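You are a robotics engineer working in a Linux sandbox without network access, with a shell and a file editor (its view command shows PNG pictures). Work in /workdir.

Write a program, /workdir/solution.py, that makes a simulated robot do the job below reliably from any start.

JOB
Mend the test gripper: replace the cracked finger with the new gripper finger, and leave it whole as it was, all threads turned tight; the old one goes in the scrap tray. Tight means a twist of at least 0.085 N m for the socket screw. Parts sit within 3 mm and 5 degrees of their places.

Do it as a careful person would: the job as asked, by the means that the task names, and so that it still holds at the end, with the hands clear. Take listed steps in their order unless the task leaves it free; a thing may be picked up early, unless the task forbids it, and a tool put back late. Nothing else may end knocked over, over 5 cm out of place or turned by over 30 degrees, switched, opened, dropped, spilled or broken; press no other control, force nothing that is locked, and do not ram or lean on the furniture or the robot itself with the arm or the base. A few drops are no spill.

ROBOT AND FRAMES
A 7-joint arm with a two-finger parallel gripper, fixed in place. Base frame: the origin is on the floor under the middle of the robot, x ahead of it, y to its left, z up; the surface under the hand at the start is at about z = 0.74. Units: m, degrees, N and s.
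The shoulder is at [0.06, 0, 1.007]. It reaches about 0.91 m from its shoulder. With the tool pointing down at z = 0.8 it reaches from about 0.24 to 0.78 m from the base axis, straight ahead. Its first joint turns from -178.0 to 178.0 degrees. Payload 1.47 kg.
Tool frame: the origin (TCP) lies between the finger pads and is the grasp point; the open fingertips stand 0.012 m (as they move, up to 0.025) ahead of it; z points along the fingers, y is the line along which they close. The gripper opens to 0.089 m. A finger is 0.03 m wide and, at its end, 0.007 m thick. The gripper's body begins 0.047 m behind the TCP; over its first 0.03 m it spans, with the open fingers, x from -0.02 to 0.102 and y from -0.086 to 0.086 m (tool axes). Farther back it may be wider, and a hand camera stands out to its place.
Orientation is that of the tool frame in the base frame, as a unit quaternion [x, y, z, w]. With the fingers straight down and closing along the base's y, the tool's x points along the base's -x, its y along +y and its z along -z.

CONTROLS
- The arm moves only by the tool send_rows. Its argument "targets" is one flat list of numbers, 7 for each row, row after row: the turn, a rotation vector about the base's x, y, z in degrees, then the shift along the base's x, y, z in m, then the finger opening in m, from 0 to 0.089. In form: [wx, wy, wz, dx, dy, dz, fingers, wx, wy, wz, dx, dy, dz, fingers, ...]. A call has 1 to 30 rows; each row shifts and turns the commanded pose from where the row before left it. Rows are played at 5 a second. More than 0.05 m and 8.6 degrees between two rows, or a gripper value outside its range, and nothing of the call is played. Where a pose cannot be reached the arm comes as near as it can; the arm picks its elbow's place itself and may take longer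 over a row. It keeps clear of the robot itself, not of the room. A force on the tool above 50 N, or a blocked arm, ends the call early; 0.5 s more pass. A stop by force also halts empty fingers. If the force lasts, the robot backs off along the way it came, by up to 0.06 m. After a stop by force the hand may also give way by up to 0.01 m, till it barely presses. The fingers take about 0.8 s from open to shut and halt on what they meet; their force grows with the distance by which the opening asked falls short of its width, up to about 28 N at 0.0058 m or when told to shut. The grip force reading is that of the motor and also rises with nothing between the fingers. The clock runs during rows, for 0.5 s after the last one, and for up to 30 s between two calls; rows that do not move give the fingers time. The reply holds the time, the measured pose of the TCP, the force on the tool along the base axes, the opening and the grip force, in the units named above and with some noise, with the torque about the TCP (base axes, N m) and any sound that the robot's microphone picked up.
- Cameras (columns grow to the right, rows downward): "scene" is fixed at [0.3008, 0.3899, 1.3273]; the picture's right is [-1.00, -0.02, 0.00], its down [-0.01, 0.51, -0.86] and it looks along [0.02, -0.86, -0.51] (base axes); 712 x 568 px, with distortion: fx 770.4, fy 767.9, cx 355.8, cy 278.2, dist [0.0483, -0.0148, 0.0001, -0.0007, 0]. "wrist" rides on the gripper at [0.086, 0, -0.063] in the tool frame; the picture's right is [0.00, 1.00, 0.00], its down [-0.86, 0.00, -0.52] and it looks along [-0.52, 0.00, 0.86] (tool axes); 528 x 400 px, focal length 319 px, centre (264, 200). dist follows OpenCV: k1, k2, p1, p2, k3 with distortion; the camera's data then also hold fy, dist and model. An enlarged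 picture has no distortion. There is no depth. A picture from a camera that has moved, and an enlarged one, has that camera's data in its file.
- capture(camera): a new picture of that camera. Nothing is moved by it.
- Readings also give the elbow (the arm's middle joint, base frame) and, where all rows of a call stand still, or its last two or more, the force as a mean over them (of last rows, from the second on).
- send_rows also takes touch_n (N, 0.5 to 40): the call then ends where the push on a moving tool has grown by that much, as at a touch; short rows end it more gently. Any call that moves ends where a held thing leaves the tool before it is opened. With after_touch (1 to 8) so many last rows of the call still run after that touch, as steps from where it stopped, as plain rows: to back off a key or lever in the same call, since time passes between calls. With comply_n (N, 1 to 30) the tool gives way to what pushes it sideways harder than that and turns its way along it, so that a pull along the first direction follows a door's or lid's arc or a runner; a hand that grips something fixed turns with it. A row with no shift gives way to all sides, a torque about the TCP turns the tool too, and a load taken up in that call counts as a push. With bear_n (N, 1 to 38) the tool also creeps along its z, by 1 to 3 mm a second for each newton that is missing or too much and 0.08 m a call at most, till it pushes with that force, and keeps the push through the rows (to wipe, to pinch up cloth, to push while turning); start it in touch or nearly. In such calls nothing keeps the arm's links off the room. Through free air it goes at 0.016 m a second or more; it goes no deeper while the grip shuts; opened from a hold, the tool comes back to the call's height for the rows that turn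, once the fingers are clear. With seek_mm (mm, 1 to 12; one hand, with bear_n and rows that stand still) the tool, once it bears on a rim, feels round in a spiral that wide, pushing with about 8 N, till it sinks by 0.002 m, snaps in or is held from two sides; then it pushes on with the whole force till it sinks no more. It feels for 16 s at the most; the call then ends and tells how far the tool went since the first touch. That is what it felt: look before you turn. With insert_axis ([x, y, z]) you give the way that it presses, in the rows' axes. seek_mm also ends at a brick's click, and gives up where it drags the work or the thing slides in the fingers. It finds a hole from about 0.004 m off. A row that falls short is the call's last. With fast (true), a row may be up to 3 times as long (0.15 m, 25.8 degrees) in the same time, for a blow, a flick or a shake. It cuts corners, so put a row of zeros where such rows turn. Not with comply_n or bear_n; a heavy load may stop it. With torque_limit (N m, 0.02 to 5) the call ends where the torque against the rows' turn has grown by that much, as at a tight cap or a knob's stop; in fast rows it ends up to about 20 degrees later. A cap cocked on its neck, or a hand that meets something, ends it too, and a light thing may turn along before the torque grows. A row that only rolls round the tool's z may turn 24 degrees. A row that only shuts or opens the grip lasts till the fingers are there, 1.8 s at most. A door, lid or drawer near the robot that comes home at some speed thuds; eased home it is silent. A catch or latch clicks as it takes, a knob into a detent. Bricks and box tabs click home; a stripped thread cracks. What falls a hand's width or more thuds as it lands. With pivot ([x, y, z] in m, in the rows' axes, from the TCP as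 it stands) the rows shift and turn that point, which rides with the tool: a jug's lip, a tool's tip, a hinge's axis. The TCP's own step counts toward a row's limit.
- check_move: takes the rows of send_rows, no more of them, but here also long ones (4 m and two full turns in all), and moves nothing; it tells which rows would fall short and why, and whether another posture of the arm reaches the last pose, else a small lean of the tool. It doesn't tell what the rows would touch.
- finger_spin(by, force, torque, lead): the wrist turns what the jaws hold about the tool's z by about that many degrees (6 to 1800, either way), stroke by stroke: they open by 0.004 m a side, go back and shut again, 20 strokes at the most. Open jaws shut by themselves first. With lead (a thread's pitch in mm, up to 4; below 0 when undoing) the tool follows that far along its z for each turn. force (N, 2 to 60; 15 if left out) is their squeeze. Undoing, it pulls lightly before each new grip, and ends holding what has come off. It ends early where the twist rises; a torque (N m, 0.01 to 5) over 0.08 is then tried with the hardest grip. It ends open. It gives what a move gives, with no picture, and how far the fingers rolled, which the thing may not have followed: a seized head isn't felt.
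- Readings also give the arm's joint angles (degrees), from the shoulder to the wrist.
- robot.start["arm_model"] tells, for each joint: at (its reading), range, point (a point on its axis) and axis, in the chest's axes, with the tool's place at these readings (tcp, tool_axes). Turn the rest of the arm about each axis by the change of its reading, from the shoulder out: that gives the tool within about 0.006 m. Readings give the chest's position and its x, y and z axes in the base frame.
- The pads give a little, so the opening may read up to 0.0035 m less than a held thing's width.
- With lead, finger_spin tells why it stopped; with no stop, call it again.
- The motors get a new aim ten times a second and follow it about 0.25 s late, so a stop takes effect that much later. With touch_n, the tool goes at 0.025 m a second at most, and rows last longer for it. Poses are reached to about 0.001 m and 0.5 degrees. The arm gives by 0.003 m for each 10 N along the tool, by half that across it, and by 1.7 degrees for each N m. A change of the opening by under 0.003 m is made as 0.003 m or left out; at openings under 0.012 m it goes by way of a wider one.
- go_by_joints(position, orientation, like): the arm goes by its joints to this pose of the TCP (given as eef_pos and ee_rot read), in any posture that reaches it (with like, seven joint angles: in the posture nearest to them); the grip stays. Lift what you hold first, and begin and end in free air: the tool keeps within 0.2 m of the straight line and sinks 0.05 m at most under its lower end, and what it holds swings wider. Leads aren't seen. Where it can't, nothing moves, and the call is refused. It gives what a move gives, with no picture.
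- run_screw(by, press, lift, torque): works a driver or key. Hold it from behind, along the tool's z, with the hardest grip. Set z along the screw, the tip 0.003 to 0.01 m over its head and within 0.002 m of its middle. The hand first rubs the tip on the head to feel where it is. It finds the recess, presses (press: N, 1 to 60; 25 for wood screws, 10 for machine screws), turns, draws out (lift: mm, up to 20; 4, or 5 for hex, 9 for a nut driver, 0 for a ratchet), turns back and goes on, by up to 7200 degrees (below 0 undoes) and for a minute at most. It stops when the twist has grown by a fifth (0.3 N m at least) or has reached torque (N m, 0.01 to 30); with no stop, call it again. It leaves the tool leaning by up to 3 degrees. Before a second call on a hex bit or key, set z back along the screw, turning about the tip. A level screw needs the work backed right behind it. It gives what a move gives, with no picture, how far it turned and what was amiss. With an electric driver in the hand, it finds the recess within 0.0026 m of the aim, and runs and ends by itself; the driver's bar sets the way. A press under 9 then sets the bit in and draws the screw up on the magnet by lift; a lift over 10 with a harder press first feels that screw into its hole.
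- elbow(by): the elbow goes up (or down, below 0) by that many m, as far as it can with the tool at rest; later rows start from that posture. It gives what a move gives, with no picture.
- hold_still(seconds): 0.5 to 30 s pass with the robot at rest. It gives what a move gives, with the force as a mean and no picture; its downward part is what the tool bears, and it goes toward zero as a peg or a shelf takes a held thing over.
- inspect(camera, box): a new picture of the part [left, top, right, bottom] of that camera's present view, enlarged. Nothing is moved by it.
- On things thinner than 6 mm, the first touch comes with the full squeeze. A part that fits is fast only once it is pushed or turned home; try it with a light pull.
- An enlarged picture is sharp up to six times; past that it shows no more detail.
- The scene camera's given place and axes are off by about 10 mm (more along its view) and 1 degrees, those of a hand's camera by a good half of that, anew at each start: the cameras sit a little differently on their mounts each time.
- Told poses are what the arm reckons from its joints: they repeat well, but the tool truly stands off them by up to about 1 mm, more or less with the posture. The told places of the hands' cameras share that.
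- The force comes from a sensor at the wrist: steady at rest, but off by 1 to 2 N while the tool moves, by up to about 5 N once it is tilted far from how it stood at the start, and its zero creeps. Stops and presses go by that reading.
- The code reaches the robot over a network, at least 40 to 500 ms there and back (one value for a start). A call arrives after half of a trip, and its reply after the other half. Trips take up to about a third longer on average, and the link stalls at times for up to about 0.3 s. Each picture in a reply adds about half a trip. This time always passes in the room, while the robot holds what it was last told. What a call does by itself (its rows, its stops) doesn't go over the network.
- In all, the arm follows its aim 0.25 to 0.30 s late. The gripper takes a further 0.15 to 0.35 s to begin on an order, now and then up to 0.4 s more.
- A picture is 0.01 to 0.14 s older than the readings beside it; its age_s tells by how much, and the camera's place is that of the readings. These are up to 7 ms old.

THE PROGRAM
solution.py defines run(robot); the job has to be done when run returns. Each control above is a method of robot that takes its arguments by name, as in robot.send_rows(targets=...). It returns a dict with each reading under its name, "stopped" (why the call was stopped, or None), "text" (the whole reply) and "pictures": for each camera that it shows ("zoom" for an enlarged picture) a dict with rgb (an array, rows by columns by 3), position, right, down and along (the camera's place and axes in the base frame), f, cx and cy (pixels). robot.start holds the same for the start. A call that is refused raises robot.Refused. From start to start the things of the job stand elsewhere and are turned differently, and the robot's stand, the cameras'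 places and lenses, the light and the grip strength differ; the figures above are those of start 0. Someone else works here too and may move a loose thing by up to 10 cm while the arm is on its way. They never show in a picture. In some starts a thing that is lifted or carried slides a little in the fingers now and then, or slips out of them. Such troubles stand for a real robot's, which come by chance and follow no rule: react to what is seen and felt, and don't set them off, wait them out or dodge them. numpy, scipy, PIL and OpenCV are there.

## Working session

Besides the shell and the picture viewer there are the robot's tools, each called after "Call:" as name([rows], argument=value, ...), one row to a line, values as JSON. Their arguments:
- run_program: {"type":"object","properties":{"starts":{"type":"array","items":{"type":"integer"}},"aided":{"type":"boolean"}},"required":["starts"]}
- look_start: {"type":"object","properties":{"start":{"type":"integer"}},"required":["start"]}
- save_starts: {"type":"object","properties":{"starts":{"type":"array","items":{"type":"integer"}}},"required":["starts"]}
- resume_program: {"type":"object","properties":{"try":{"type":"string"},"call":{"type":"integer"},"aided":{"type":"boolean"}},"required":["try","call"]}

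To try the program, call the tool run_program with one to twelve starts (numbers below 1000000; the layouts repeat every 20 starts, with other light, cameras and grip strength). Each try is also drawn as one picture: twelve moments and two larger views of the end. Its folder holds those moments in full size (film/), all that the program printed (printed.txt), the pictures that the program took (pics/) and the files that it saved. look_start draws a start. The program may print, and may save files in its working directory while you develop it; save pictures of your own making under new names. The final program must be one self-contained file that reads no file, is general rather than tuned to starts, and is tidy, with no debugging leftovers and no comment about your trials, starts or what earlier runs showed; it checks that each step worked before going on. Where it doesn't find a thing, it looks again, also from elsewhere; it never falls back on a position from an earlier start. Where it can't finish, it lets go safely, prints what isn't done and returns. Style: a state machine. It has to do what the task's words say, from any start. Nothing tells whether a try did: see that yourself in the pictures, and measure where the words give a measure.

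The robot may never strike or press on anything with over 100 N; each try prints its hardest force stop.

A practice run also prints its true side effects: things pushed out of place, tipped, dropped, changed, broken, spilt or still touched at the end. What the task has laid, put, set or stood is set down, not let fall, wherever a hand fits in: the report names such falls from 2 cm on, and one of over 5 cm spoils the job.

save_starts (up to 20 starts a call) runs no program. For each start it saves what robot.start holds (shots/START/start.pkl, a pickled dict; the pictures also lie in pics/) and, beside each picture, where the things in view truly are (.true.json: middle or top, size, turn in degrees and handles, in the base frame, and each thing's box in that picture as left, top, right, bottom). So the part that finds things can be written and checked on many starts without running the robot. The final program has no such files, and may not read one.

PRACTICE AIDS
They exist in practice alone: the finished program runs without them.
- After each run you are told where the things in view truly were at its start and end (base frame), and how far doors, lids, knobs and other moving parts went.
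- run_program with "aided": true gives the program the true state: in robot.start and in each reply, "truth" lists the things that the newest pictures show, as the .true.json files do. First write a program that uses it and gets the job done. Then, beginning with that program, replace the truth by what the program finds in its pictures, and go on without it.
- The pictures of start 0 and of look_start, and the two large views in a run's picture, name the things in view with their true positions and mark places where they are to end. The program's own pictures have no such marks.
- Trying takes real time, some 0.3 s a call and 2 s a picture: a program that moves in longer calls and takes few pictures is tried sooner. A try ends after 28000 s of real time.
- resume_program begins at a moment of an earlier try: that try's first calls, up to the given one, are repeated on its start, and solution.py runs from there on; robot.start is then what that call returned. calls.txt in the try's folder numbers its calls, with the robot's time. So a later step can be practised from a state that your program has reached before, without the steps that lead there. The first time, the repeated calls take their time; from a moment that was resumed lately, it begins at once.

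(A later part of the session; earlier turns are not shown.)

```bash
cd /workdir; cat src/e_shapes.py src/f_find.py src/g_arm.py
```

```text
# ---------------------------------------------------------------- the things' shapes

def key_shape():
    """The T-handled key: origin at its tip, z up the shaft, x along the handle."""
    shaft = np.r_[prism(0.0028, (0.0006, KEY_LENGTH), 6, start=30), prism(0.0023, [0], 6, start=30)]
    neck = np.r_[prism(0.007, [KEY_LENGTH - 0.008], 12), prism(0.0045, [KEY_LENGTH - 0.021], 12)]
    handle = rounded_box((HANDLE_LENGTH / 2, HANDLE_WIDTH / 2, 0.009), 0.004, KEY_LENGTH)
    return [Part("red", handle), Part("dark", shaft), Part(None, neck)]


def screw_shape(x=0.0, z=0.0):
    """A screw, head and shank: its tip stands at (x, 0, z)."""
    top = z + SCREW_LENGTH
    shank = np.r_[prism(0.003, (z + 0.0006, top - HEAD), at=(x, 0)), prism(0.0024, [z], at=(x, 0))]
    head = np.r_[prism(HEAD_WIDTH / 2, (top - HEAD + 0.0005, top - 0.0006), at=(x, 0)),
                 prism(HEAD_WIDTH / 2 - 0.0005, (top - HEAD, top), at=(x, 0))]
    return [Part("dark", head), Part("steel", shank)]


def finger_shape(pad_look, screws=()):
    """A gripper finger: origin on its foot between the holes, x towards the tang's end, the pad on the +y side."""
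    plan = [(-0.027, -0.0098), (-0.040, -0.0098), (-0.0993, 0.0045), (-0.0993, 0.0098), (-0.027, 0.0098)]
    parts = [Part(None, box((-0.027, 0.025), (-0.01, 0.01), (0, TANG))),
             Part(None, [(x, y, z) for x, y in plan for z in (0, 0.02)]),
             Part("steel", box((-0.027, 0.0248), (-0.0098, 0.0098), [TANG])),
             Part("steel", box([0.025], (-0.0098, 0.0098), (0.0003, TANG))),
             Part("steel", [(x, y, 0.02) for x, y in plan]),
             Part(pad_look, box((-0.098, -0.060), (0.0098, 0.0148), (0.001, 0.019)))]
    for x in HOLES:
        parts += screw_shape(x) if x in screws else [Part("steel", prism(0.0034, [TANG], at=(x, 0)))]
    return parts


def block_shape():
    """The key's block: origin on the bench under its middle, x towards the key's hole."""
    holes = [Part("dark", prism(0.0035, [BLOCK_TOP], at=(x, 0))) for x in (KEY_HOLE, -0.010, -0.036)]
    return holes + [Part(look, box((-0.052, 0.052), (-0.024, 0.024), z))
                    for look, z in (("red", (0, BLOCK_TOP)), ("steel", [BLOCK_TOP]))]


def tray_shape():
    corners = [prism(radius, [z], 12, at=(x, y)) for radius, z in ((0.005, 0), (0.007, 0.027))
               for x in (-0.067, 0.067) for y in (-0.042, 0.042)]
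    return [Part("red", np.concatenate(corners))]


def gripper_shape():
    """The test gripper: origin on the bench between the screws, x towards its black body."""
    return [Part("steel", box((-0.106, 0.134), (-0.046, 0.114), [0.006])),
            Part(None, box((-0.106, 0.134), (-0.046, 0.114), (0, 0.005))),
            Part(None, box((0.030, 0.075), (-0.021, 0.089), (0, 0.052))),
            Part(None, box((0.075, 0.125), (-0.002, 0.070), (0, 0.067))),
            Part(None, box((-0.100, 0.030), (0.054, 0.082), (0, 0.048))),
            Part(None, box((-0.100, 0.030), (-0.014, 0.014), (0, 0.049))),
            Part(None, box((-0.092, 0.030), (-0.025, 0.082), (0, 0.03)))]


def backdrop_shape(front):
    """The room that is left to the leaflet, which leans back from `front` on, and to the wall beside the bench."""
    leaflet = [box((front + 0.03 * i, 0.45), (-0.3, 0.3), (0, 0.06 + 0.065 * i)) for i in range(4)]
    return [Part(None, corners) for corners in leaflet + [box((-0.4, 0.4), (-0.45, -0.345), (0, 0.25))]]


def hand_shape(gap):
    """The robot's hand in the tool frame, as boxes: three for each finger, then the body and the camera."""
    tip, boxes = np.interp(gap, [0.035, 0.05, 0.07, OPEN], [FINGERTIP, 0.0235, 0.019, 0.012]), []
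    for side in (-1, 1):
        boxes += [box((-0.0155, 0.0155), side * (gap / 2 + np.array([0, 0.007])), (tip - 0.045, tip)),
                  box((-0.013, 0.013), side * (gap / 2 + np.array([0.005, 0.016])), (tip - 0.06, tip - 0.012)),
                  box((-0.016, 0.016), side * np.array([gap / 2, max(0.06, gap / 2 + 0.042)]), (-0.07, tip - 0.05))]
    return boxes + [box((-0.026, 0.026), (-0.052, 0.052), (-0.14, -0.047)),
                    box((0.03, 0.104), (-0.02, 0.02), (-0.1, -0.047)),
                    box((-0.06, 0.04), (-0.045, 0.045), (-0.14, -0.085))]


def ringed(colour, half, gap, z):
    """Marks for a rectangle of one colour with none of it round about."""
    (x, y), near, far = half, gap, gap + 0.01
    sides = [((-x - far, -x - near), (-y, y)), ((x + near, x + far), (-y, y)),
             ((-x, x), (-y - far, -y - near)), ((-x, x), (y + near, y + far))]
    return [(colour, 3, (-x, x), (-y, y), z)] + [(colour, -0.5, xs, ys, z) for xs, ys in sides]


GRIPPER_MARKS = [("bench", -2, (-0.104, 0.132), (-0.044, 0.112), 0.006),
                 ("bench", 0.7, (-0.135, -0.112), (-0.044, 0.112), 0.0),
                 ("bench", 0.7, (-0.104, 0.132), (0.120, 0.145), 0.0),
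                 ("bench", 0.7, (-0.104, 0.132), (-0.075, -0.052), 0.0),
                 ("dark", 1.5, (0.032, 0.073), (-0.019, 0.087), 0.052),
                 ("dark", 1, (-0.060, 0.030), (0.061, 0.077), 0.048),
                 ("dark", -0.5, (0.089, 0.103), (0.0, 0.068), 0.066),
                 ("blue", 0.5, (-0.097, -0.062), (0.054, 0.060), 0.048),
                 ("red", 1, (-0.090, 0.048), (0.160, 0.248), 0.015)]
FINGER_MARKS = [("blue", 2, (-0.097, -0.061), (0.010, 0.015), 0.018),
                ("bench", -1, (-0.026, 0.024), (-0.008, 0.008), 0.010),
                ("bench", -1, (-0.065, -0.028), (-0.004, 0.008), 0.020),
                ("bench", 0.5, (-0.100, 0.025), (-0.026, -0.014), 0.010),
                ("bench", 0.5, (-0.055, 0.025), (0.014, 0.026), 0.010),
                ("bench", 0.3, (0.029, 0.040), (-0.010, 0.010), 0.010)]
BLOCK_MARKS = ringed("cream", (0.050, 0.022), 0.008, BLOCK_TOP)
STOWED_KEY_MARKS = [("red", 1.5, (KEY_HOLE - 0.006, KEY_HOLE + 0.006), (-0.024, 0.024), KEY_REST + KEY_LENGTH)]
TRAY_MARKS = ringed("red", (0.072, 0.047), 0.008, 0.028)

# ---------------------------------------------------------------- searching pictures for things

def colour_maps(view):
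    """For each kind of colour, a picture from -1 (not that colour) to 1; 0 where the hand is in the way."""
    r, g, b = np.moveaxis(np.log(blur(view.rgb, 0.8) + 12), -1, 0)
    greenness = g - (r + b) / 2
    bench = (greenness > 0.08) & (greenness < 0.2) & (g >= np.median(g) - 0.3)
    if bench.sum() < 500:
        bench = greenness >= np.percentile(greenness, 95)
    warm, cool, light = (m - np.median(m[bench]) for m in (r - g, b - g, g))
    maps = {"bench": np.minimum((0.065 - np.abs(warm)) / 0.025, (0.2 - np.abs(cool)) / 0.05),
            "red": (warm - 0.5) / 0.1,
            "blue": (b - r - 0.35) / 0.15,
            "dark": (-light - 0.3) / 0.15,
            "cream": np.minimum.reduce([(warm - 0.08) / 0.03, (0.35 - warm) / 0.05, (light + 0.3) / 0.15])}
    seen = np.ones(g.shape, np.uint8)
    for part in view.hand:
        corners = part.corners[view.pose.local(part.corners)[:, 2] > 0.01]
        if len(corners) > 2:
            cv2.fillConvexPoly(seen, cv2.convexHull(np.int32(view.project(corners))), 0)
    seen = cv2.erode(seen, np.ones((9, 9), np.uint8))
    return {name: np.float32(np.clip(m, -1, 1) * seen) for name, m in maps.items()}


def find_pattern(views, marks, around, half, step, yaws, allowed=None):
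    """Searches level places within `half` of a point for a pattern; gives its frame on the bench and a score up to 1.

    Each mark is (colour, weight, x range, y range, height over the bench). allowed(points) may rule places out.
    """
    size = int(max(np.hypot(x, y) for _, _, xs, ys, _ in marks for x in xs for y in ys) / step) + 2
    grid = level_grid(Pose([around[0], around[1], BENCH], np.eye(3)), [half + size * step] * 2, step)
    maps, layers = [colour_maps(view) for view in views], {}
    for colour, z in {(mark[0], mark[4]) for mark in marks}:
        layer = sum(view.sample(grid + z * UP, blur(m[colour], 0.3 * step * view.f / (view.pose.p[2] - BENCH)))
                    for view, m in zip(views, maps))
        layers[colour, z] = np.clip(layer, -1, 1)
    places = grid[size:-size, size:-size]
    barred = ~allowed(places) if allowed else np.zeros(places.shape[:2], bool)
    best = (-1.0, Pose.flat(places[0, 0], 0))
    for yaw in yaws:
        kernels = {key: np.zeros((2 * size + 1,) * 2, np.float32) for key in layers}
        for colour, weight, xs, ys, z in marks:
            corners = (box(xs, ys, [0])[[0, 1, 3, 2]] @ turn(UP, yaw).T)[:, :2] / step + size
            area = cv2.fillConvexPoly(np.zeros_like(kernels[colour, z]), np.int32(corners * 16), 1.0, shift=4)
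            kernels[colour, z] += weight * area / area.sum()
        score = sum(cv2.matchTemplate(layers[key], kernels[key], cv2.TM_CCORR) for key in layers)
        score = np.where(barred, -1, blur(score, 1.0) / sum(abs(mark[1]) for mark in marks))
        if score.max() > best[0]:
            best = (float(score.max()), Pose.flat(places.reshape(-1, 3)[score.argmax()], yaw))
    return best[1], best[0]


def search(views, marks, around, half, step, period=360, allowed=None):
    """find_pattern over all headings, and then more finely near the best."""
    rough, _ = find_pattern(views, marks, around, half, step, np.arange(0, period, 10), allowed)
    return find_pattern(views, marks, rough.p, 2 * step, step / 3, rough.yaw + np.arange(-8, 9, 2))

# ---------------------------------------------------------------- the arm and its camera

class Arm:
    """Moves the tool. Raises when a move ends in a way that was not asked for."""

    def __init__(self, robot):
        self.robot, start, model = robot, robot.start, robot.start["arm_model"]
        chest = Pose(start["chest position"], np.transpose(start["chest axes"]))
        self.joints = list(zip(chest(np.array(model["point"])), np.array(model["axis"]) @ chest.R.T, model["at"]))
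        self.limits = np.transpose(model["range"])
        self.home = chest * Pose(model["tcp"], Rotation.from_matrix(np.transpose(model["tool_axes"])).as_matrix())
        self.opening = min(OPEN, start["finger_gap"])
        self.held_width = None
        self.gearing = 1.0      # the tool's turn for each degree of the wrist; the elbow makes up the rest
        self.note(start)

    def note(self, reply, aim=None):
        """Takes in a reply. Rows start from the commanded pose, so that is kept track of beside the measured one."""
        self.pose = Pose(reply["eef_pos"], Rotation.from_quat(reply["ee_rot"]).as_matrix())
        self.force, self.torque = np.array(reply["ft_force"]), np.array(reply["wrist_torque"])
        self.gap, self.wrist = reply["finger_gap"], reply["joint angles"][6]
        if aim is None or np.linalg.norm(aim.p - self.pose.p) > 0.0015:
            self.aim = self.pose
        else:
            halfway = Rotation.from_rotvec(turn_between(aim.R, self.pose.R) / 2, degrees=True).as_matrix()
            self.aim = Pose((aim.p + self.pose.p) / 2, halfway @ aim.R)

    def play(self, steps, **options):
        """Plays steps of (turn, shift); tells whether a stop that was asked for ended them."""
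        if len(steps) > 30:
            return self.play(steps[:30], **options) or self.play(steps[30:], **options)
        targets = [float(value) for spin, shift in steps for value in (*spin, *shift, self.opening)]
        reply, aim = self.robot.send_rows(targets=targets, **options), self.aim
        for spin, shift in steps:
            aim = Pose(aim.p + shift, Rotation.from_rotvec(spin, degrees=True).as_matrix() @ aim.R)
        stop = reply["stopped"] or ""
        self.note(reply, None if stop or "bear_n" in options else aim)
        if self.held_width and ("left the tool" in stop or self.gap < self.held_width - 0.0035):
            raise Dropped("it slipped out of the fingers")
        if "out of reach" in reply["text"]:
            raise Trouble("a pose was out of reach")
        if stop and "asked" not in stop:
            raise Trouble(stop)
        return bool(stop)

    def bearing(self, point):
        return heading(np.asarray(point) - self.joints[0][0])

    def path(self, start, goal, step):
        """Poses along a straight line, one for each row; the wrist turns the way that keeps it in its range."""
        swing = wrap(goal.yaw - start.yaw)
        if abs(swing) > 8:
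            before, after = self.bearing(start.p), self.bearing(goal.p)
            wound = self.wrist if start is self.aim else 0
            swing = wrap(after - before) - wrap(after - goal.yaw) + wound + wrap(before - start.yaw - wound)
        lean = turn(UP, -start.yaw) @ start.R
        tilt = turn_between(lean, turn(UP, -goal.yaw) @ goal.R)
        rows = max(np.linalg.norm(goal.p - start.p) / step, np.hypot(swing, np.linalg.norm(tilt)) / 7.5, 1)
        return [Pose(start.p + share * (goal.p - start.p), turn(UP, start.yaw + share * swing)
                     @ Rotation.from_rotvec(share * tilt, degrees=True).as_matrix() @ lean)
                for share in np.linspace(0, 1, int(np.ceil(rows)) + 1)]

    def move(self, *goals, step=0.03, touch=None):
        """Goes straight from pose to pose; with touch (N), tells whether it met something on the way."""
        poses = [self.aim]
        for goal in goals:
            poses += self.path(poses[-1], goal, step)[1:]
        steps = [(turn_between(a.R, b.R), b.p - a.p) for a, b in zip(poses, poses[1:])]
        return self.play(steps, **({"touch_n": touch} if touch else {}))

    def shift(self, by, step=0.02, touch=None):
        return self.move(self.aim.shifted(by), step=step, touch=touch)

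    def settle(self, goal, point=(0, 0, 0)):
        """Goes to a pose nearby, bringing a point of the tool frame as exactly as the joints' steps allow."""
        self.move(goal, step=0.02)
        for _ in range(4):
            miss = (goal(point) - self.pose(point)) * [1, 1, 0]
            if np.linalg.norm(miss) < 0.0005:
                break
            self.shift(0.7 * miss)

    def twist(self, degrees, per_row, **options):
        """Turns about the vertical, anticlockwise from above; rows over 8 degrees need an upright tool."""
        rows, wrist = int(np.ceil(abs(degrees) / per_row)) or 1, self.wrist
        axis = UP if per_row <= 8 else -self.aim.R[:, 2]
        stopped = self.play([(axis * degrees / rows, np.zeros(3))] * rows, **options)
        if abs(self.wrist - wrist) > 140 and not stopped:
            self.gearing = float(np.clip(abs(degrees / (self.wrist - wrist)), 1, 1.08))
        return stopped

    def wrist_room(self, sense):
        """How far the tool can still turn, anticlockwise (+1) or clockwise (-1)."""
        return (WRIST_LIMIT + sense * self.wrist) * self.gearing

    def grip(self, width):
        """Shuts the hand; tells whether it then holds something of that width."""
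        self.opening = SHUT
        self.play([(np.zeros(3), np.zeros(3))])
        self.held_width = width if -0.003 < self.gap - width < 0.002 else None
        return self.held_width is not None

    def open(self, opening):
        self.opening, self.held_width = opening, None
        if abs(self.gap - opening) > 0.003:
            self.play([(np.zeros(3), np.zeros(3))])

    def unwind(self, goal):
        """Goes to a pose high over the bench, ending with the elbow up and the forearm untwisted."""
        self.play([(np.zeros(3), (goal.p - self.aim.p) / 20)] * 20)
        bearing = self.bearing(goal.p)
        like = [bearing, 0.0, 0.0, 105.0, 0.0, 75.0, wrap(bearing - goal.yaw)]
        self.note(self.robot.go_by_joints(position=goal.p.tolist(), like=like,
                                          orientation=Rotation.from_matrix(goal.R).as_quat().tolist()))

    def posture(self, goal):
        """Joint angles that reach a pose with the elbow up, or None."""
        bearing = self.bearing(goal.p)
        angles = np.array([bearing, 10, 0, 115, 0, 55, wrap(bearing - goal.yaw)])
        ease = np.array([1, 1, 0.1, 1, 1, 1, 1])
        for _ in range(25):
            link, axes = Pose(np.zeros(3), np.eye(3)), []
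            for (point, axis, zero), angle in zip(self.joints, angles):
                axes.append((link(point), link.R @ axis))
                swing = turn(axis, angle - zero)
                link = link * Pose(point - swing @ point, swing)
            tool = link * self.home
            miss = np.r_[goal.p - tool.p, 0.3 * np.radians(turn_between(tool.R, goal.R))]
            if np.linalg.norm(miss) < 0.0005:
                return angles
            slopes = np.column_stack([np.r_[np.cross(axis, tool.p - point), 0.3 * axis] for point, axis in axes]) * ease
            change = np.degrees(slopes.T @ np.linalg.solve(slopes @ slopes.T + 1e-4 * np.eye(6), miss)) * ease
            angles = np.clip(angles + change * min(1, 25 / np.abs(change).max()), *self.limits)
        return None

    def reaches(self, *goals):
        """Whether the poses can be taken with some reach to spare and the wrist well away from lying straight."""
        for goal in goals:
            angles = self.posture(goal.shifted(turn(UP, self.bearing(goal.p)) @ [0.006, 0, 0]))
            if angles is None or angles[5] < 10 or abs(angles[4]) > 75 or abs(angles[6]) > WRIST_LIMIT - 1:
                return False
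        return True


class Eye:
    """The hand's camera."""

    def __init__(self, robot, arm):
        self.robot, self.arm = robot, arm
        self.whole = View(robot.start["pictures"]["wrist"])
        self.mount = arm.pose.inverse() * self.whole.told
        self.error = np.zeros(6)

    @property
    def pose(self):
        return (self.arm.pose * self.mount).nudged(self.error)

    def look(self, at=None, width=None):
        """A new view: the whole picture, or an enlarged one that spans `width` at a point."""
        if at is None:
            picture = self.robot.capture(camera="wrist")["pictures"]["wrist"]
        else:
            self.whole.pose = self.pose
            full = np.array(self.whole.rgb.shape[1::-1])
            size = full * np.clip(width / self.whole.pose.local(at)[2] * self.whole.f / full[0], 1 / 6, 0.95)
            corner = np.clip(self.whole.project(at) - size / 2, 0, full - size)
            frame = [int(value) for value in (*corner, *(corner + size))]
            picture = self.robot.inspect(camera="wrist", box=frame)["pictures"]["zoom"]
        view = View(picture, self.error)
        view.hand = [Part(None, self.arm.pose(corners)) for corners in hand_shape(self.arm.gap)[:6]]
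        return view
```

```bash
cd /workdir; cat src/h_place.py src/i_key.py
```

```text
# ---------------------------------------------------------------- the things on the bench

class Thing:
    """A thing with its looks, its pose as last known, and a word for where it is."""

    def __init__(self, name, place, shape, marks=None):
        self.name, self.place, self.shape, self.marks = name, place, shape, marks
        self.pose = None


def cloud(boxes):
    """Points that fill the bounds of each set of corners."""
    grids = [np.meshgrid(*(np.linspace(low, high, int((high - low) / 0.009) + 2) for low, high in zip(c.min(0), c.max(0))))
             for c in boxes]
    return np.concatenate([np.stack(grid, -1).reshape(-1, 3) for grid in grids])


def along_sight(eye, pose, z):
    """A pose moved along the line on which it is seen, to where it has a given z."""
    return Pose(eye + (pose.p - eye) * (z - eye[2]) / (pose.p - eye)[2], pose.R)


class Skyline:
    """How high things reach over each spot of the bench, with a little room round them."""

    def __init__(self, things):
        heights = np.full((1000, 1000), BENCH, np.float32)
        solids = [thing.pose(part.corners) for thing in things for part in thing.shape]
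        for corners in sorted(solids, key=lambda corners: corners[:, 2].max()):
            cv2.fillConvexPoly(heights, cv2.convexHull(self.cells(corners)), float(corners[:, 2].max()))
        self.heights = cv2.dilate(heights, np.ones((5, 5), np.uint8))

    @staticmethod
    def cells(points):
        return np.int32(np.clip(points[:, :2] / 0.002 + 500.5, 0, 999))

    def headroom(self, points):
        columns, rows = self.cells(points).T
        return float(np.min(points[:, 2] - self.heights[rows, columns]))


class Workplace:
    """What is known of the bench, with the moves and looks that all steps share."""

    def __init__(self, robot):
        self.robot = robot
        self.arm = Arm(robot)
        self.eye = Eye(robot, self.arm)
        self.gripper = Thing("the test gripper", "bench", gripper_shape(), GRIPPER_MARKS)
        self.backdrop = Thing("the backdrop", "bench", backdrop_shape(0.16))
        self.tray = Thing("the scrap tray", "bench", tray_shape(), TRAY_MARKS)
        self.block = Thing("the key's block", "bench", block_shape(), BLOCK_MARKS)
        self.key = Thing("the hex key", "block", key_shape())
        self.old = Thing("the cracked finger", "channel", finger_shape(None))
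        self.new = Thing("the new finger", "bench", finger_shape("blue"), FINGER_MARKS)
        self.screws = {x: Thing(f"the {side} screw", "seated", screw_shape()) for x, side in zip(HOLES, ("front", "rear"))}
        self.things = [self.gripper, self.backdrop, self.tray, self.block, self.key, self.old, self.new,
                       *self.screws.values()]
        self.held = None    # the thing in the hand
        self.hold = None    # its pose in the tool frame
        self.seen_hold = None

    @property
    def frame(self):
        return self.gripper.pose

    # ---- moving

    def skyline(self, but=None):
        return Skyline([t for t in self.things if t.pose is not None and t is not but and t is not self.held])

    def fitting(self, opening, but=None):
        """A test of whether the arm reaches some poses with the hand clear of all things but one."""
        skyline, hand = self.skyline(but), cloud(hand_shape(opening))
        return lambda *poses: all(skyline.headroom(pose(hand)) > 0.002 for pose in poses) and self.arm.reaches(*poses)

    def travel(self, goal):
        """Goes to a pose in free air, lifting the hand and what it holds over whatever is in between."""
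        skyline, points = self.skyline(), cloud(hand_shape(self.arm.gap))
        if self.held:
            points = np.r_[points, self.hold(cloud([part.corners for part in self.held.shape]))]
        poses = self.arm.path(self.arm.aim, goal, 0.02)
        lifts = np.array([max(0.0, 0.008 - skyline.headroom(pose(points))) for pose in poses])
        heights = np.array([pose.p[2] for pose in poses]) + lifts
        heights = np.maximum.reduce([heights, np.r_[heights[1:], 0] * (np.r_[lifts[1:], 0] > 0),
                                     np.r_[0, heights[:-1]] * (np.r_[0, lifts[:-1]] > 0)])
        heights = np.minimum(np.maximum.accumulate(heights), np.maximum.accumulate(heights[::-1])[::-1])
        self.arm.move(*(Pose([*pose.p[:2], z], pose.R) for pose, z in zip(poses, heights)), goal)

    def tool_for(self, pose):
        """Where the tool has to be for the held thing to take a pose."""
        return pose * self.hold.inverse()

    def held_pose(self):
        return self.arm.pose * self.hold

    def grasp(self, thing, width):
        if not self.arm.grip(width):
            raise Trouble(f"the fingers did not get hold of {thing.name}")
        self.held, self.hold = thing, self.arm.pose.inverse() * thing.pose
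        thing.place = "hand"

    def release(self, place, opening):
        self.held.pose, self.held.place = self.held_pose(), place
        self.held = None
        self.arm.open(opening)

    def settle(self, pose):
        self.arm.settle(self.tool_for(pose), self.hold.p)

    def lower(self, pose, over, under):
        """Lowers the held thing from `over` a pose to `under` it or to a touch; gives its height over that pose."""
        self.settle(pose.shifted(over * UP))
        self.arm.shift(-(over + under) * UP, step=0.003, touch=3)
        return self.held_pose().p[2] - pose.p[2]

    def touched_at(self, level):
        """The held thing's tip touches a known level: that settles how far along its line of sight it is."""
        self.hold = self.arm.pose.inverse() * along_sight(self.eye.pose.p, self.held_pose(), level)

    # ---- looking

    def look(self, at=None, width=None):
        """A view in which the held thing counts as part of the hand."""
        view = self.eye.look(at, width)
        if self.held:
            view.hand += [Part(None, self.held_pose()(p.corners)) for p in self.held.shape if p.walls is not None]
        return view

    def overview(self):
        """Two views of the whole work area."""
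        if not self.held:
            self.arm.open(OPEN)
        views = []
        for side in (0.03, -0.14):
            self.travel(Pose(self.frame(-0.05, side, 0.31), tool_down(self.frame.yaw, 28)))
            views.append(self.look())
        return views

    def find(self, thing, views):
        """Searches views for a thing that stands on the bench beside the test gripper."""
        def beside(points):
            return np.any(np.abs(self.frame.local(points)[..., :2] - [0.014, 0.034]) > [0.12, 0.08], axis=-1)

        with_key = thing is self.block and self.key.place == "block"
        rough, score = search(views, thing.marks + STOWED_KEY_MARKS * with_key, self.frame.p, 0.32, 0.0025, 360, beside)
        if score < 0.5:
            raise Trouble(f"{thing.name} is not to be seen")
        if thing is self.block and not with_key:
            rough = Pose.flat(rough.p, thing.pose.yaw + wrap(rough.yaw - thing.pose.yaw, 180))
        thing.pose, _ = self.fit_flat(views, thing.shape, rough, 0.005)
        if with_key:
            self.key.pose = self.key_at_rest()
            self.backdrop.shape = backdrop_shape(max(0.16, self.frame.local(thing.pose.p)[0] + 0.06))

    def key_at_rest(self):
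        yaw = self.frame.yaw + wrap(self.block.pose.yaw + 90 - self.frame.yaw, 180)
        return Pose.flat(self.block.pose(KEY_HOLE, 0, KEY_REST), yaw)

    @staticmethod
    def fit_flat(views, shape, guess, reach):
        return fit_shape(views, shape, lambda x: guess.nudged([0, 0, x[0], x[1], x[2], 0]), 3, reach)

    def confirm(self, thing, middle, width):
        """Measures a thing from close by. If it is not where it was, it is searched for and the step starts anew."""
        pose, share = self.fit_flat([self.look(thing.pose(middle), width)], thing.shape, thing.pose, 0.004)
        if share < 0.55:
            self.find(thing, self.overview())
            raise Trouble(f"{thing.name} was not where it had been")
        thing.pose = pose

    def fit_held(self, views, starts, stiffness, reach):
        """Fits the held thing from some holds on. It can slide along the pads: x and z, weighed by their stiffness."""
        prior = np.array([0.5, 0.02, 0.5, stiffness[0], 5, stiffness[1]])
        places = [lambda x, start=start: self.arm.pose.nudged(x) * start for start in starts]
        pose, share = fit_best(views, self.held.shape, places, 6, reach, lambda x: prior * x)
        if share < 0.4:
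            raise Trouble(f"{self.held.name} cannot be made out in the hand")
        return self.arm.pose.inverse() * pose

    def see_held(self, width, stiffness=(0.05, 0.05), slides=((0, 0, 0),)):
        """Measures the held thing, trying some slides (x, z, turn); gives its pose in the tool frame."""
        views = [self.eye.look(), self.eye.look(self.held_pose().p, width)]
        return self.fit_held(views, [Pose([x, 0, z], turn([0, 1, 0], a)) * self.hold for x, z, a in slides], stiffness, 0.003)

    def handle_slide(self, view, hold):
        """How far along the fingers the key's handle seems to be from where a hold would have it."""
        edge = hold(0, 0, KEY_LENGTH - 0.0078) + 0.0268 * hold.R[:, 0] * np.sign(hold.R[0, 0])
        slides = np.arange(-0.015, 0.035, 0.0001)
        return slides[run_end(cue(view.sample(self.arm.pose(edge + slides[None, :, None] * UP)), "red")[0] - 0.5)]

    def see_held_key(self):
        """Measures the held key against a plain background: first its handle, then the end of its dark shaft."""
        view = self.eye.look()
        hold = self.seen_hold = self.hold.shifted(self.handle_slide(view, self.hold) * UP)
        handle = Pose(hold(0, 0, KEY_LENGTH), np.eye(3))
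        holds = [handle * Pose(np.zeros(3), turn([0, 1, 0], a)) * handle.inverse() * hold for a in np.arange(-25, 25, 0.1)]
        tips = np.array([hold.p for hold in holds]) + np.array([[[0, y, 0]] for y in (0, -0.006, 0.006)])
        colours = view.sample(self.arm.pose(tips))
        dark = cue(colours, "dark")
        past_handle = np.arange(len(holds)) > run_end(cue(colours[0], "red") - 0.5) + 10
        hold = holds[run_end((dark[0] - dark[1:].max(0) - 0.25) * past_handle)]
        self.hold = self.fit_held([view, self.eye.look(self.arm.pose(hold.p), 0.05)], [hold], (2, 0.05), 0.002)

    def check_handle(self):
        if abs(self.handle_slide(self.eye.look(), self.seen_hold)) > 0.0007:
            raise Trouble("the key slid in the fingers")

    def gauge_key(self):
        """Finds the held key's tip by a look, and by a touch on the finger between the screws."""
        spot = Pose.flat(self.frame(0, 0, CHANNEL + TANG), self.frame.yaw + 90 + 180 * (self.hold.R[0, 0] < 0))
        self.travel(self.tool_for(Pose(self.frame(0, -0.04, 0.07), spot.R)))
        self.see_held_key()
        self.travel(self.tool_for(spot.shifted(0.023 * UP)))
        miss = self.lower(spot, 0.008, 0.009)
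        if abs(miss) < 0.007:
            self.touched_at(spot.p[2])
        self.arm.shift(0.02 * UP)
        if abs(miss) >= 0.007:
            raise Trouble("the key's tip was not where it seemed")

# ---------------------------------------------------------------- working the screws with the key

UNDO, DO_UP = 1, -1     # senses of turning, anticlockwise from above
KEY_GRIP = Pose([0, 0, KEY_LENGTH], np.diag([1.0, -1.0, -1.0]))    # the usual hold: tool frame in the key's frame
SEAT = BENCH + CHANNEL + TANG + HEAD    # top of a seated screw
FREE = THREAD / 360 * PITCH             # how much higher a free one stands


def key_grip(key, flip=0, pitch=0):
    """The tool's pose for holding the key by its handle."""
    return key * KEY_GRIP * Pose(np.zeros(3), turn(UP, flip) @ turn([0, 1, 0], pitch))


class Driver:
    """Turns a screw stroke by stroke. Between strokes the key stands in the socket while the hand swings back."""

    def __init__(self, work, screw, sense):
        self.work, self.arm, self.screw, self.sense = work, work.arm, screw, sense
        self.top = screw.pose(0, 0, SCREW_LENGTH)
        self.turned = 0.0

    def socket(self):
        """Where the key's tip should be by now."""
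        top = np.clip(self.top[2] + self.sense * self.turned / 360 * PITCH, SEAT, SEAT + FREE)
        return np.array([*self.top[:2], top - SOCKET])

    def headings(self):
        """The longest run of headings, in the sense of turning, that the key can take over the screw."""
        fits, runs = self.work.fitting(HANDLE_WIDTH), [[]]
        along = self.work.hold.yaw
        for offset in range(-165, 166, 15):
            yaw = self.arm.bearing(self.top) + self.sense * offset - along
            if fits(*(self.work.tool_for(Pose.flat(self.top + z * UP, yaw)) for z in (-0.005, 0.015))):
                runs[-1].append(yaw)
            else:
                runs.append([])
        run = max(runs, key=len)
        if len(run) < 6:
            raise Trouble("there is no room to turn the key")
        return run

    def swing(self, degrees):
        """Turns the key about its tip while pressing it down; tells whether the twist rose."""
        for done in np.arange(0, degrees, 150):
            pivot = self.work.held_pose().p - self.arm.pose.p
            if self.arm.twist(self.sense * min(150, degrees - done), 7.5, bear_n=4, insert_axis=[0, 0, -1],
                              pivot=pivot.tolist(), torque_limit=0.12):
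                return True
        return False

    def aim(self, yaw):
        """Brings the tip just over the screw's head, as the camera sees both."""
        work = self.work
        work.travel(work.tool_for(Pose.flat(self.top + 0.016 * UP, yaw)))
        work.check_handle()
        self.arm.move(work.tool_for(Pose.flat(self.top + 0.005 * UP, yaw)))
        guess = Pose(self.top - SCREW_LENGTH * UP, np.eye(3))
        screw, share = fit_shape([work.look(self.top, 0.04)], screw_shape()[:1], lambda d: guess.shifted([*d, 0]), 2, 0.002)
        if share > 0.6:
            self.top = screw(0, 0, SCREW_LENGTH)

    def enter(self):
        """Sets the key on the screw and turns it until it has sunk into the socket, and on to the stroke's end."""
        work = self.work
        work.gauge_key()
        headings = self.headings()
        for offset in ((0, 0), (0.0008, 0), (-0.0008, 0), (0, 0.0008), (0, -0.0008)):
            self.aim(headings[0])
            work.settle(Pose.flat(self.top + (*offset, 0.002), headings[0]))
            self.arm.play([(np.zeros(3), np.zeros(3))] * 3, bear_n=4, insert_axis=[0, 0, -1])
            left = abs(headings[-1] - headings[0])
            while left > 0:
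                stiff = self.swing(min(left, 75))
                left -= 75
                depth = self.top[2] - work.held_pose().p[2]
                if 0.0027 < depth < 0.0054:
                    if left > 0 and not stiff:
                        self.swing(left)
                        self.turned += left
                    return
                if not 0.0006 < depth < 0.0027:
                    break
            self.arm.shift(0.012 * UP)
            if not -0.0015 < depth < 0.0027:
                break
        raise Trouble(f"the key did not go into {self.screw.name}")

    def let_go(self):
        """Leaves the key standing and raises the hand clear of it."""
        self.work.release("socket", OPEN)
        self.arm.move(Pose(self.socket() + (KEY_LENGTH + 0.03) * UP, tool_down(self.arm.pose.yaw)))

    def regrip(self, skew):
        """Takes hold of the handle as far back as the wrist goes; the closing jaws may turn it by up to `skew`."""
        work, arm, sense = self.work, self.arm, self.sense
        self.let_go()

        def swing_back():
            room = arm.wrist_room(-sense)
            ahead = (sense * (arm.pose.yaw - work.key.pose.yaw) - room) % 180
            back = room if ahead <= skew else room - (180 - ahead)
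            if abs(back) > 3:
                arm.twist(-sense * back, 24)

        swing_back()
        key = work.see_standing_key(self.socket(), SOCKET)
        leaning = key.R[2, 2] < np.cos(np.radians(5))
        skew = 4 if leaning else skew
        swing_back()
        upright = Pose.flat(self.socket(), key.yaw + wrap(arm.pose.yaw - key.yaw, 180))
        if leaning:
            grip = key_grip(key, wrap(arm.pose.yaw - upright.yaw))
            arm.move(grip.nudged([0, 0, 0, 0, 0, -0.03]), grip, step=0.01)
            work.grasp(work.key, HANDLE_WIDTH)
            arm.move(work.tool_for(upright), step=0.004)
        else:
            arm.move(Pose(self.socket() + KEY_LENGTH * UP, tool_down(arm.pose.yaw)), step=0.015)
            work.key.pose = upright
            work.grasp(work.key, HANDLE_WIDTH)
        self.turned += sense * wrap(upright.yaw - key.yaw)

    def stroke(self, per_row, limit):
        """Turns as far as the wrist goes; tells whether the twist rose by `limit` before."""
        wrist = self.arm.wrist
        stiff = self.arm.twist(self.sense * self.arm.wrist_room(self.sense), per_row, bear_n=3, torque_limit=limit)
        self.turned += abs(self.arm.wrist - wrist) * self.arm.gearing
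        return stiff

    def undo(self):
        needed = (SEAT + FREE - self.top[2]) / PITCH * 360 + 150
        while self.turned < needed:
            self.regrip(26)
            self.stroke(24, 0.35)

    def do_up(self):
        """Runs the screw in, more gently near its seat, and then pulls it tight."""
        brisk = (self.top[2] - SEAT) / PITCH * 360 - 450
        while self.turned < brisk + 1800:
            early = self.turned < brisk
            self.regrip(26 if early else 4)
            if self.stroke(24 if early else 12, 0.12):
                for _ in range(8):
                    if abs(self.arm.torque[2]) < TIGHT and self.arm.wrist_room(self.sense) > 0:
                        self.arm.twist(self.sense * 4, 4)
                if abs(self.arm.torque[2]) >= TIGHT:
                    return
        raise Trouble(f"{self.screw.name} does not come tight")

    def withdraw(self, homeward):
        """Draws the key out. If it goes back to its block next, it is first taken in a hold that reaches there."""
        work = self.work
        if homeward and not work.reaches_block(work.hold):
            self.let_go()
            self.arm.twist(wrap(work.key.pose.yaw - self.arm.bearing(self.top), 180) + self.arm.wrist, 24)
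            key, fits = work.see_standing_key(self.socket(), SOCKET), work.fitting(0.045, but=work.key)
            grips = [key_grip(key, flip, pitch) for pitch in KEY_PITCHES for flip in (0, 180)]
            work.take_handle(first(grips, lambda grip: fits(grip) and work.reaches_block(grip.inverse() * key)))
            self.arm.move(work.tool_for(Pose.flat(self.socket(), key.yaw)), step=0.004)
        elif abs(self.arm.torque[2]) > 0.05:
            self.arm.twist(-self.sense * 6, 6)
        self.arm.shift(0.016 * UP, step=0.005)
```

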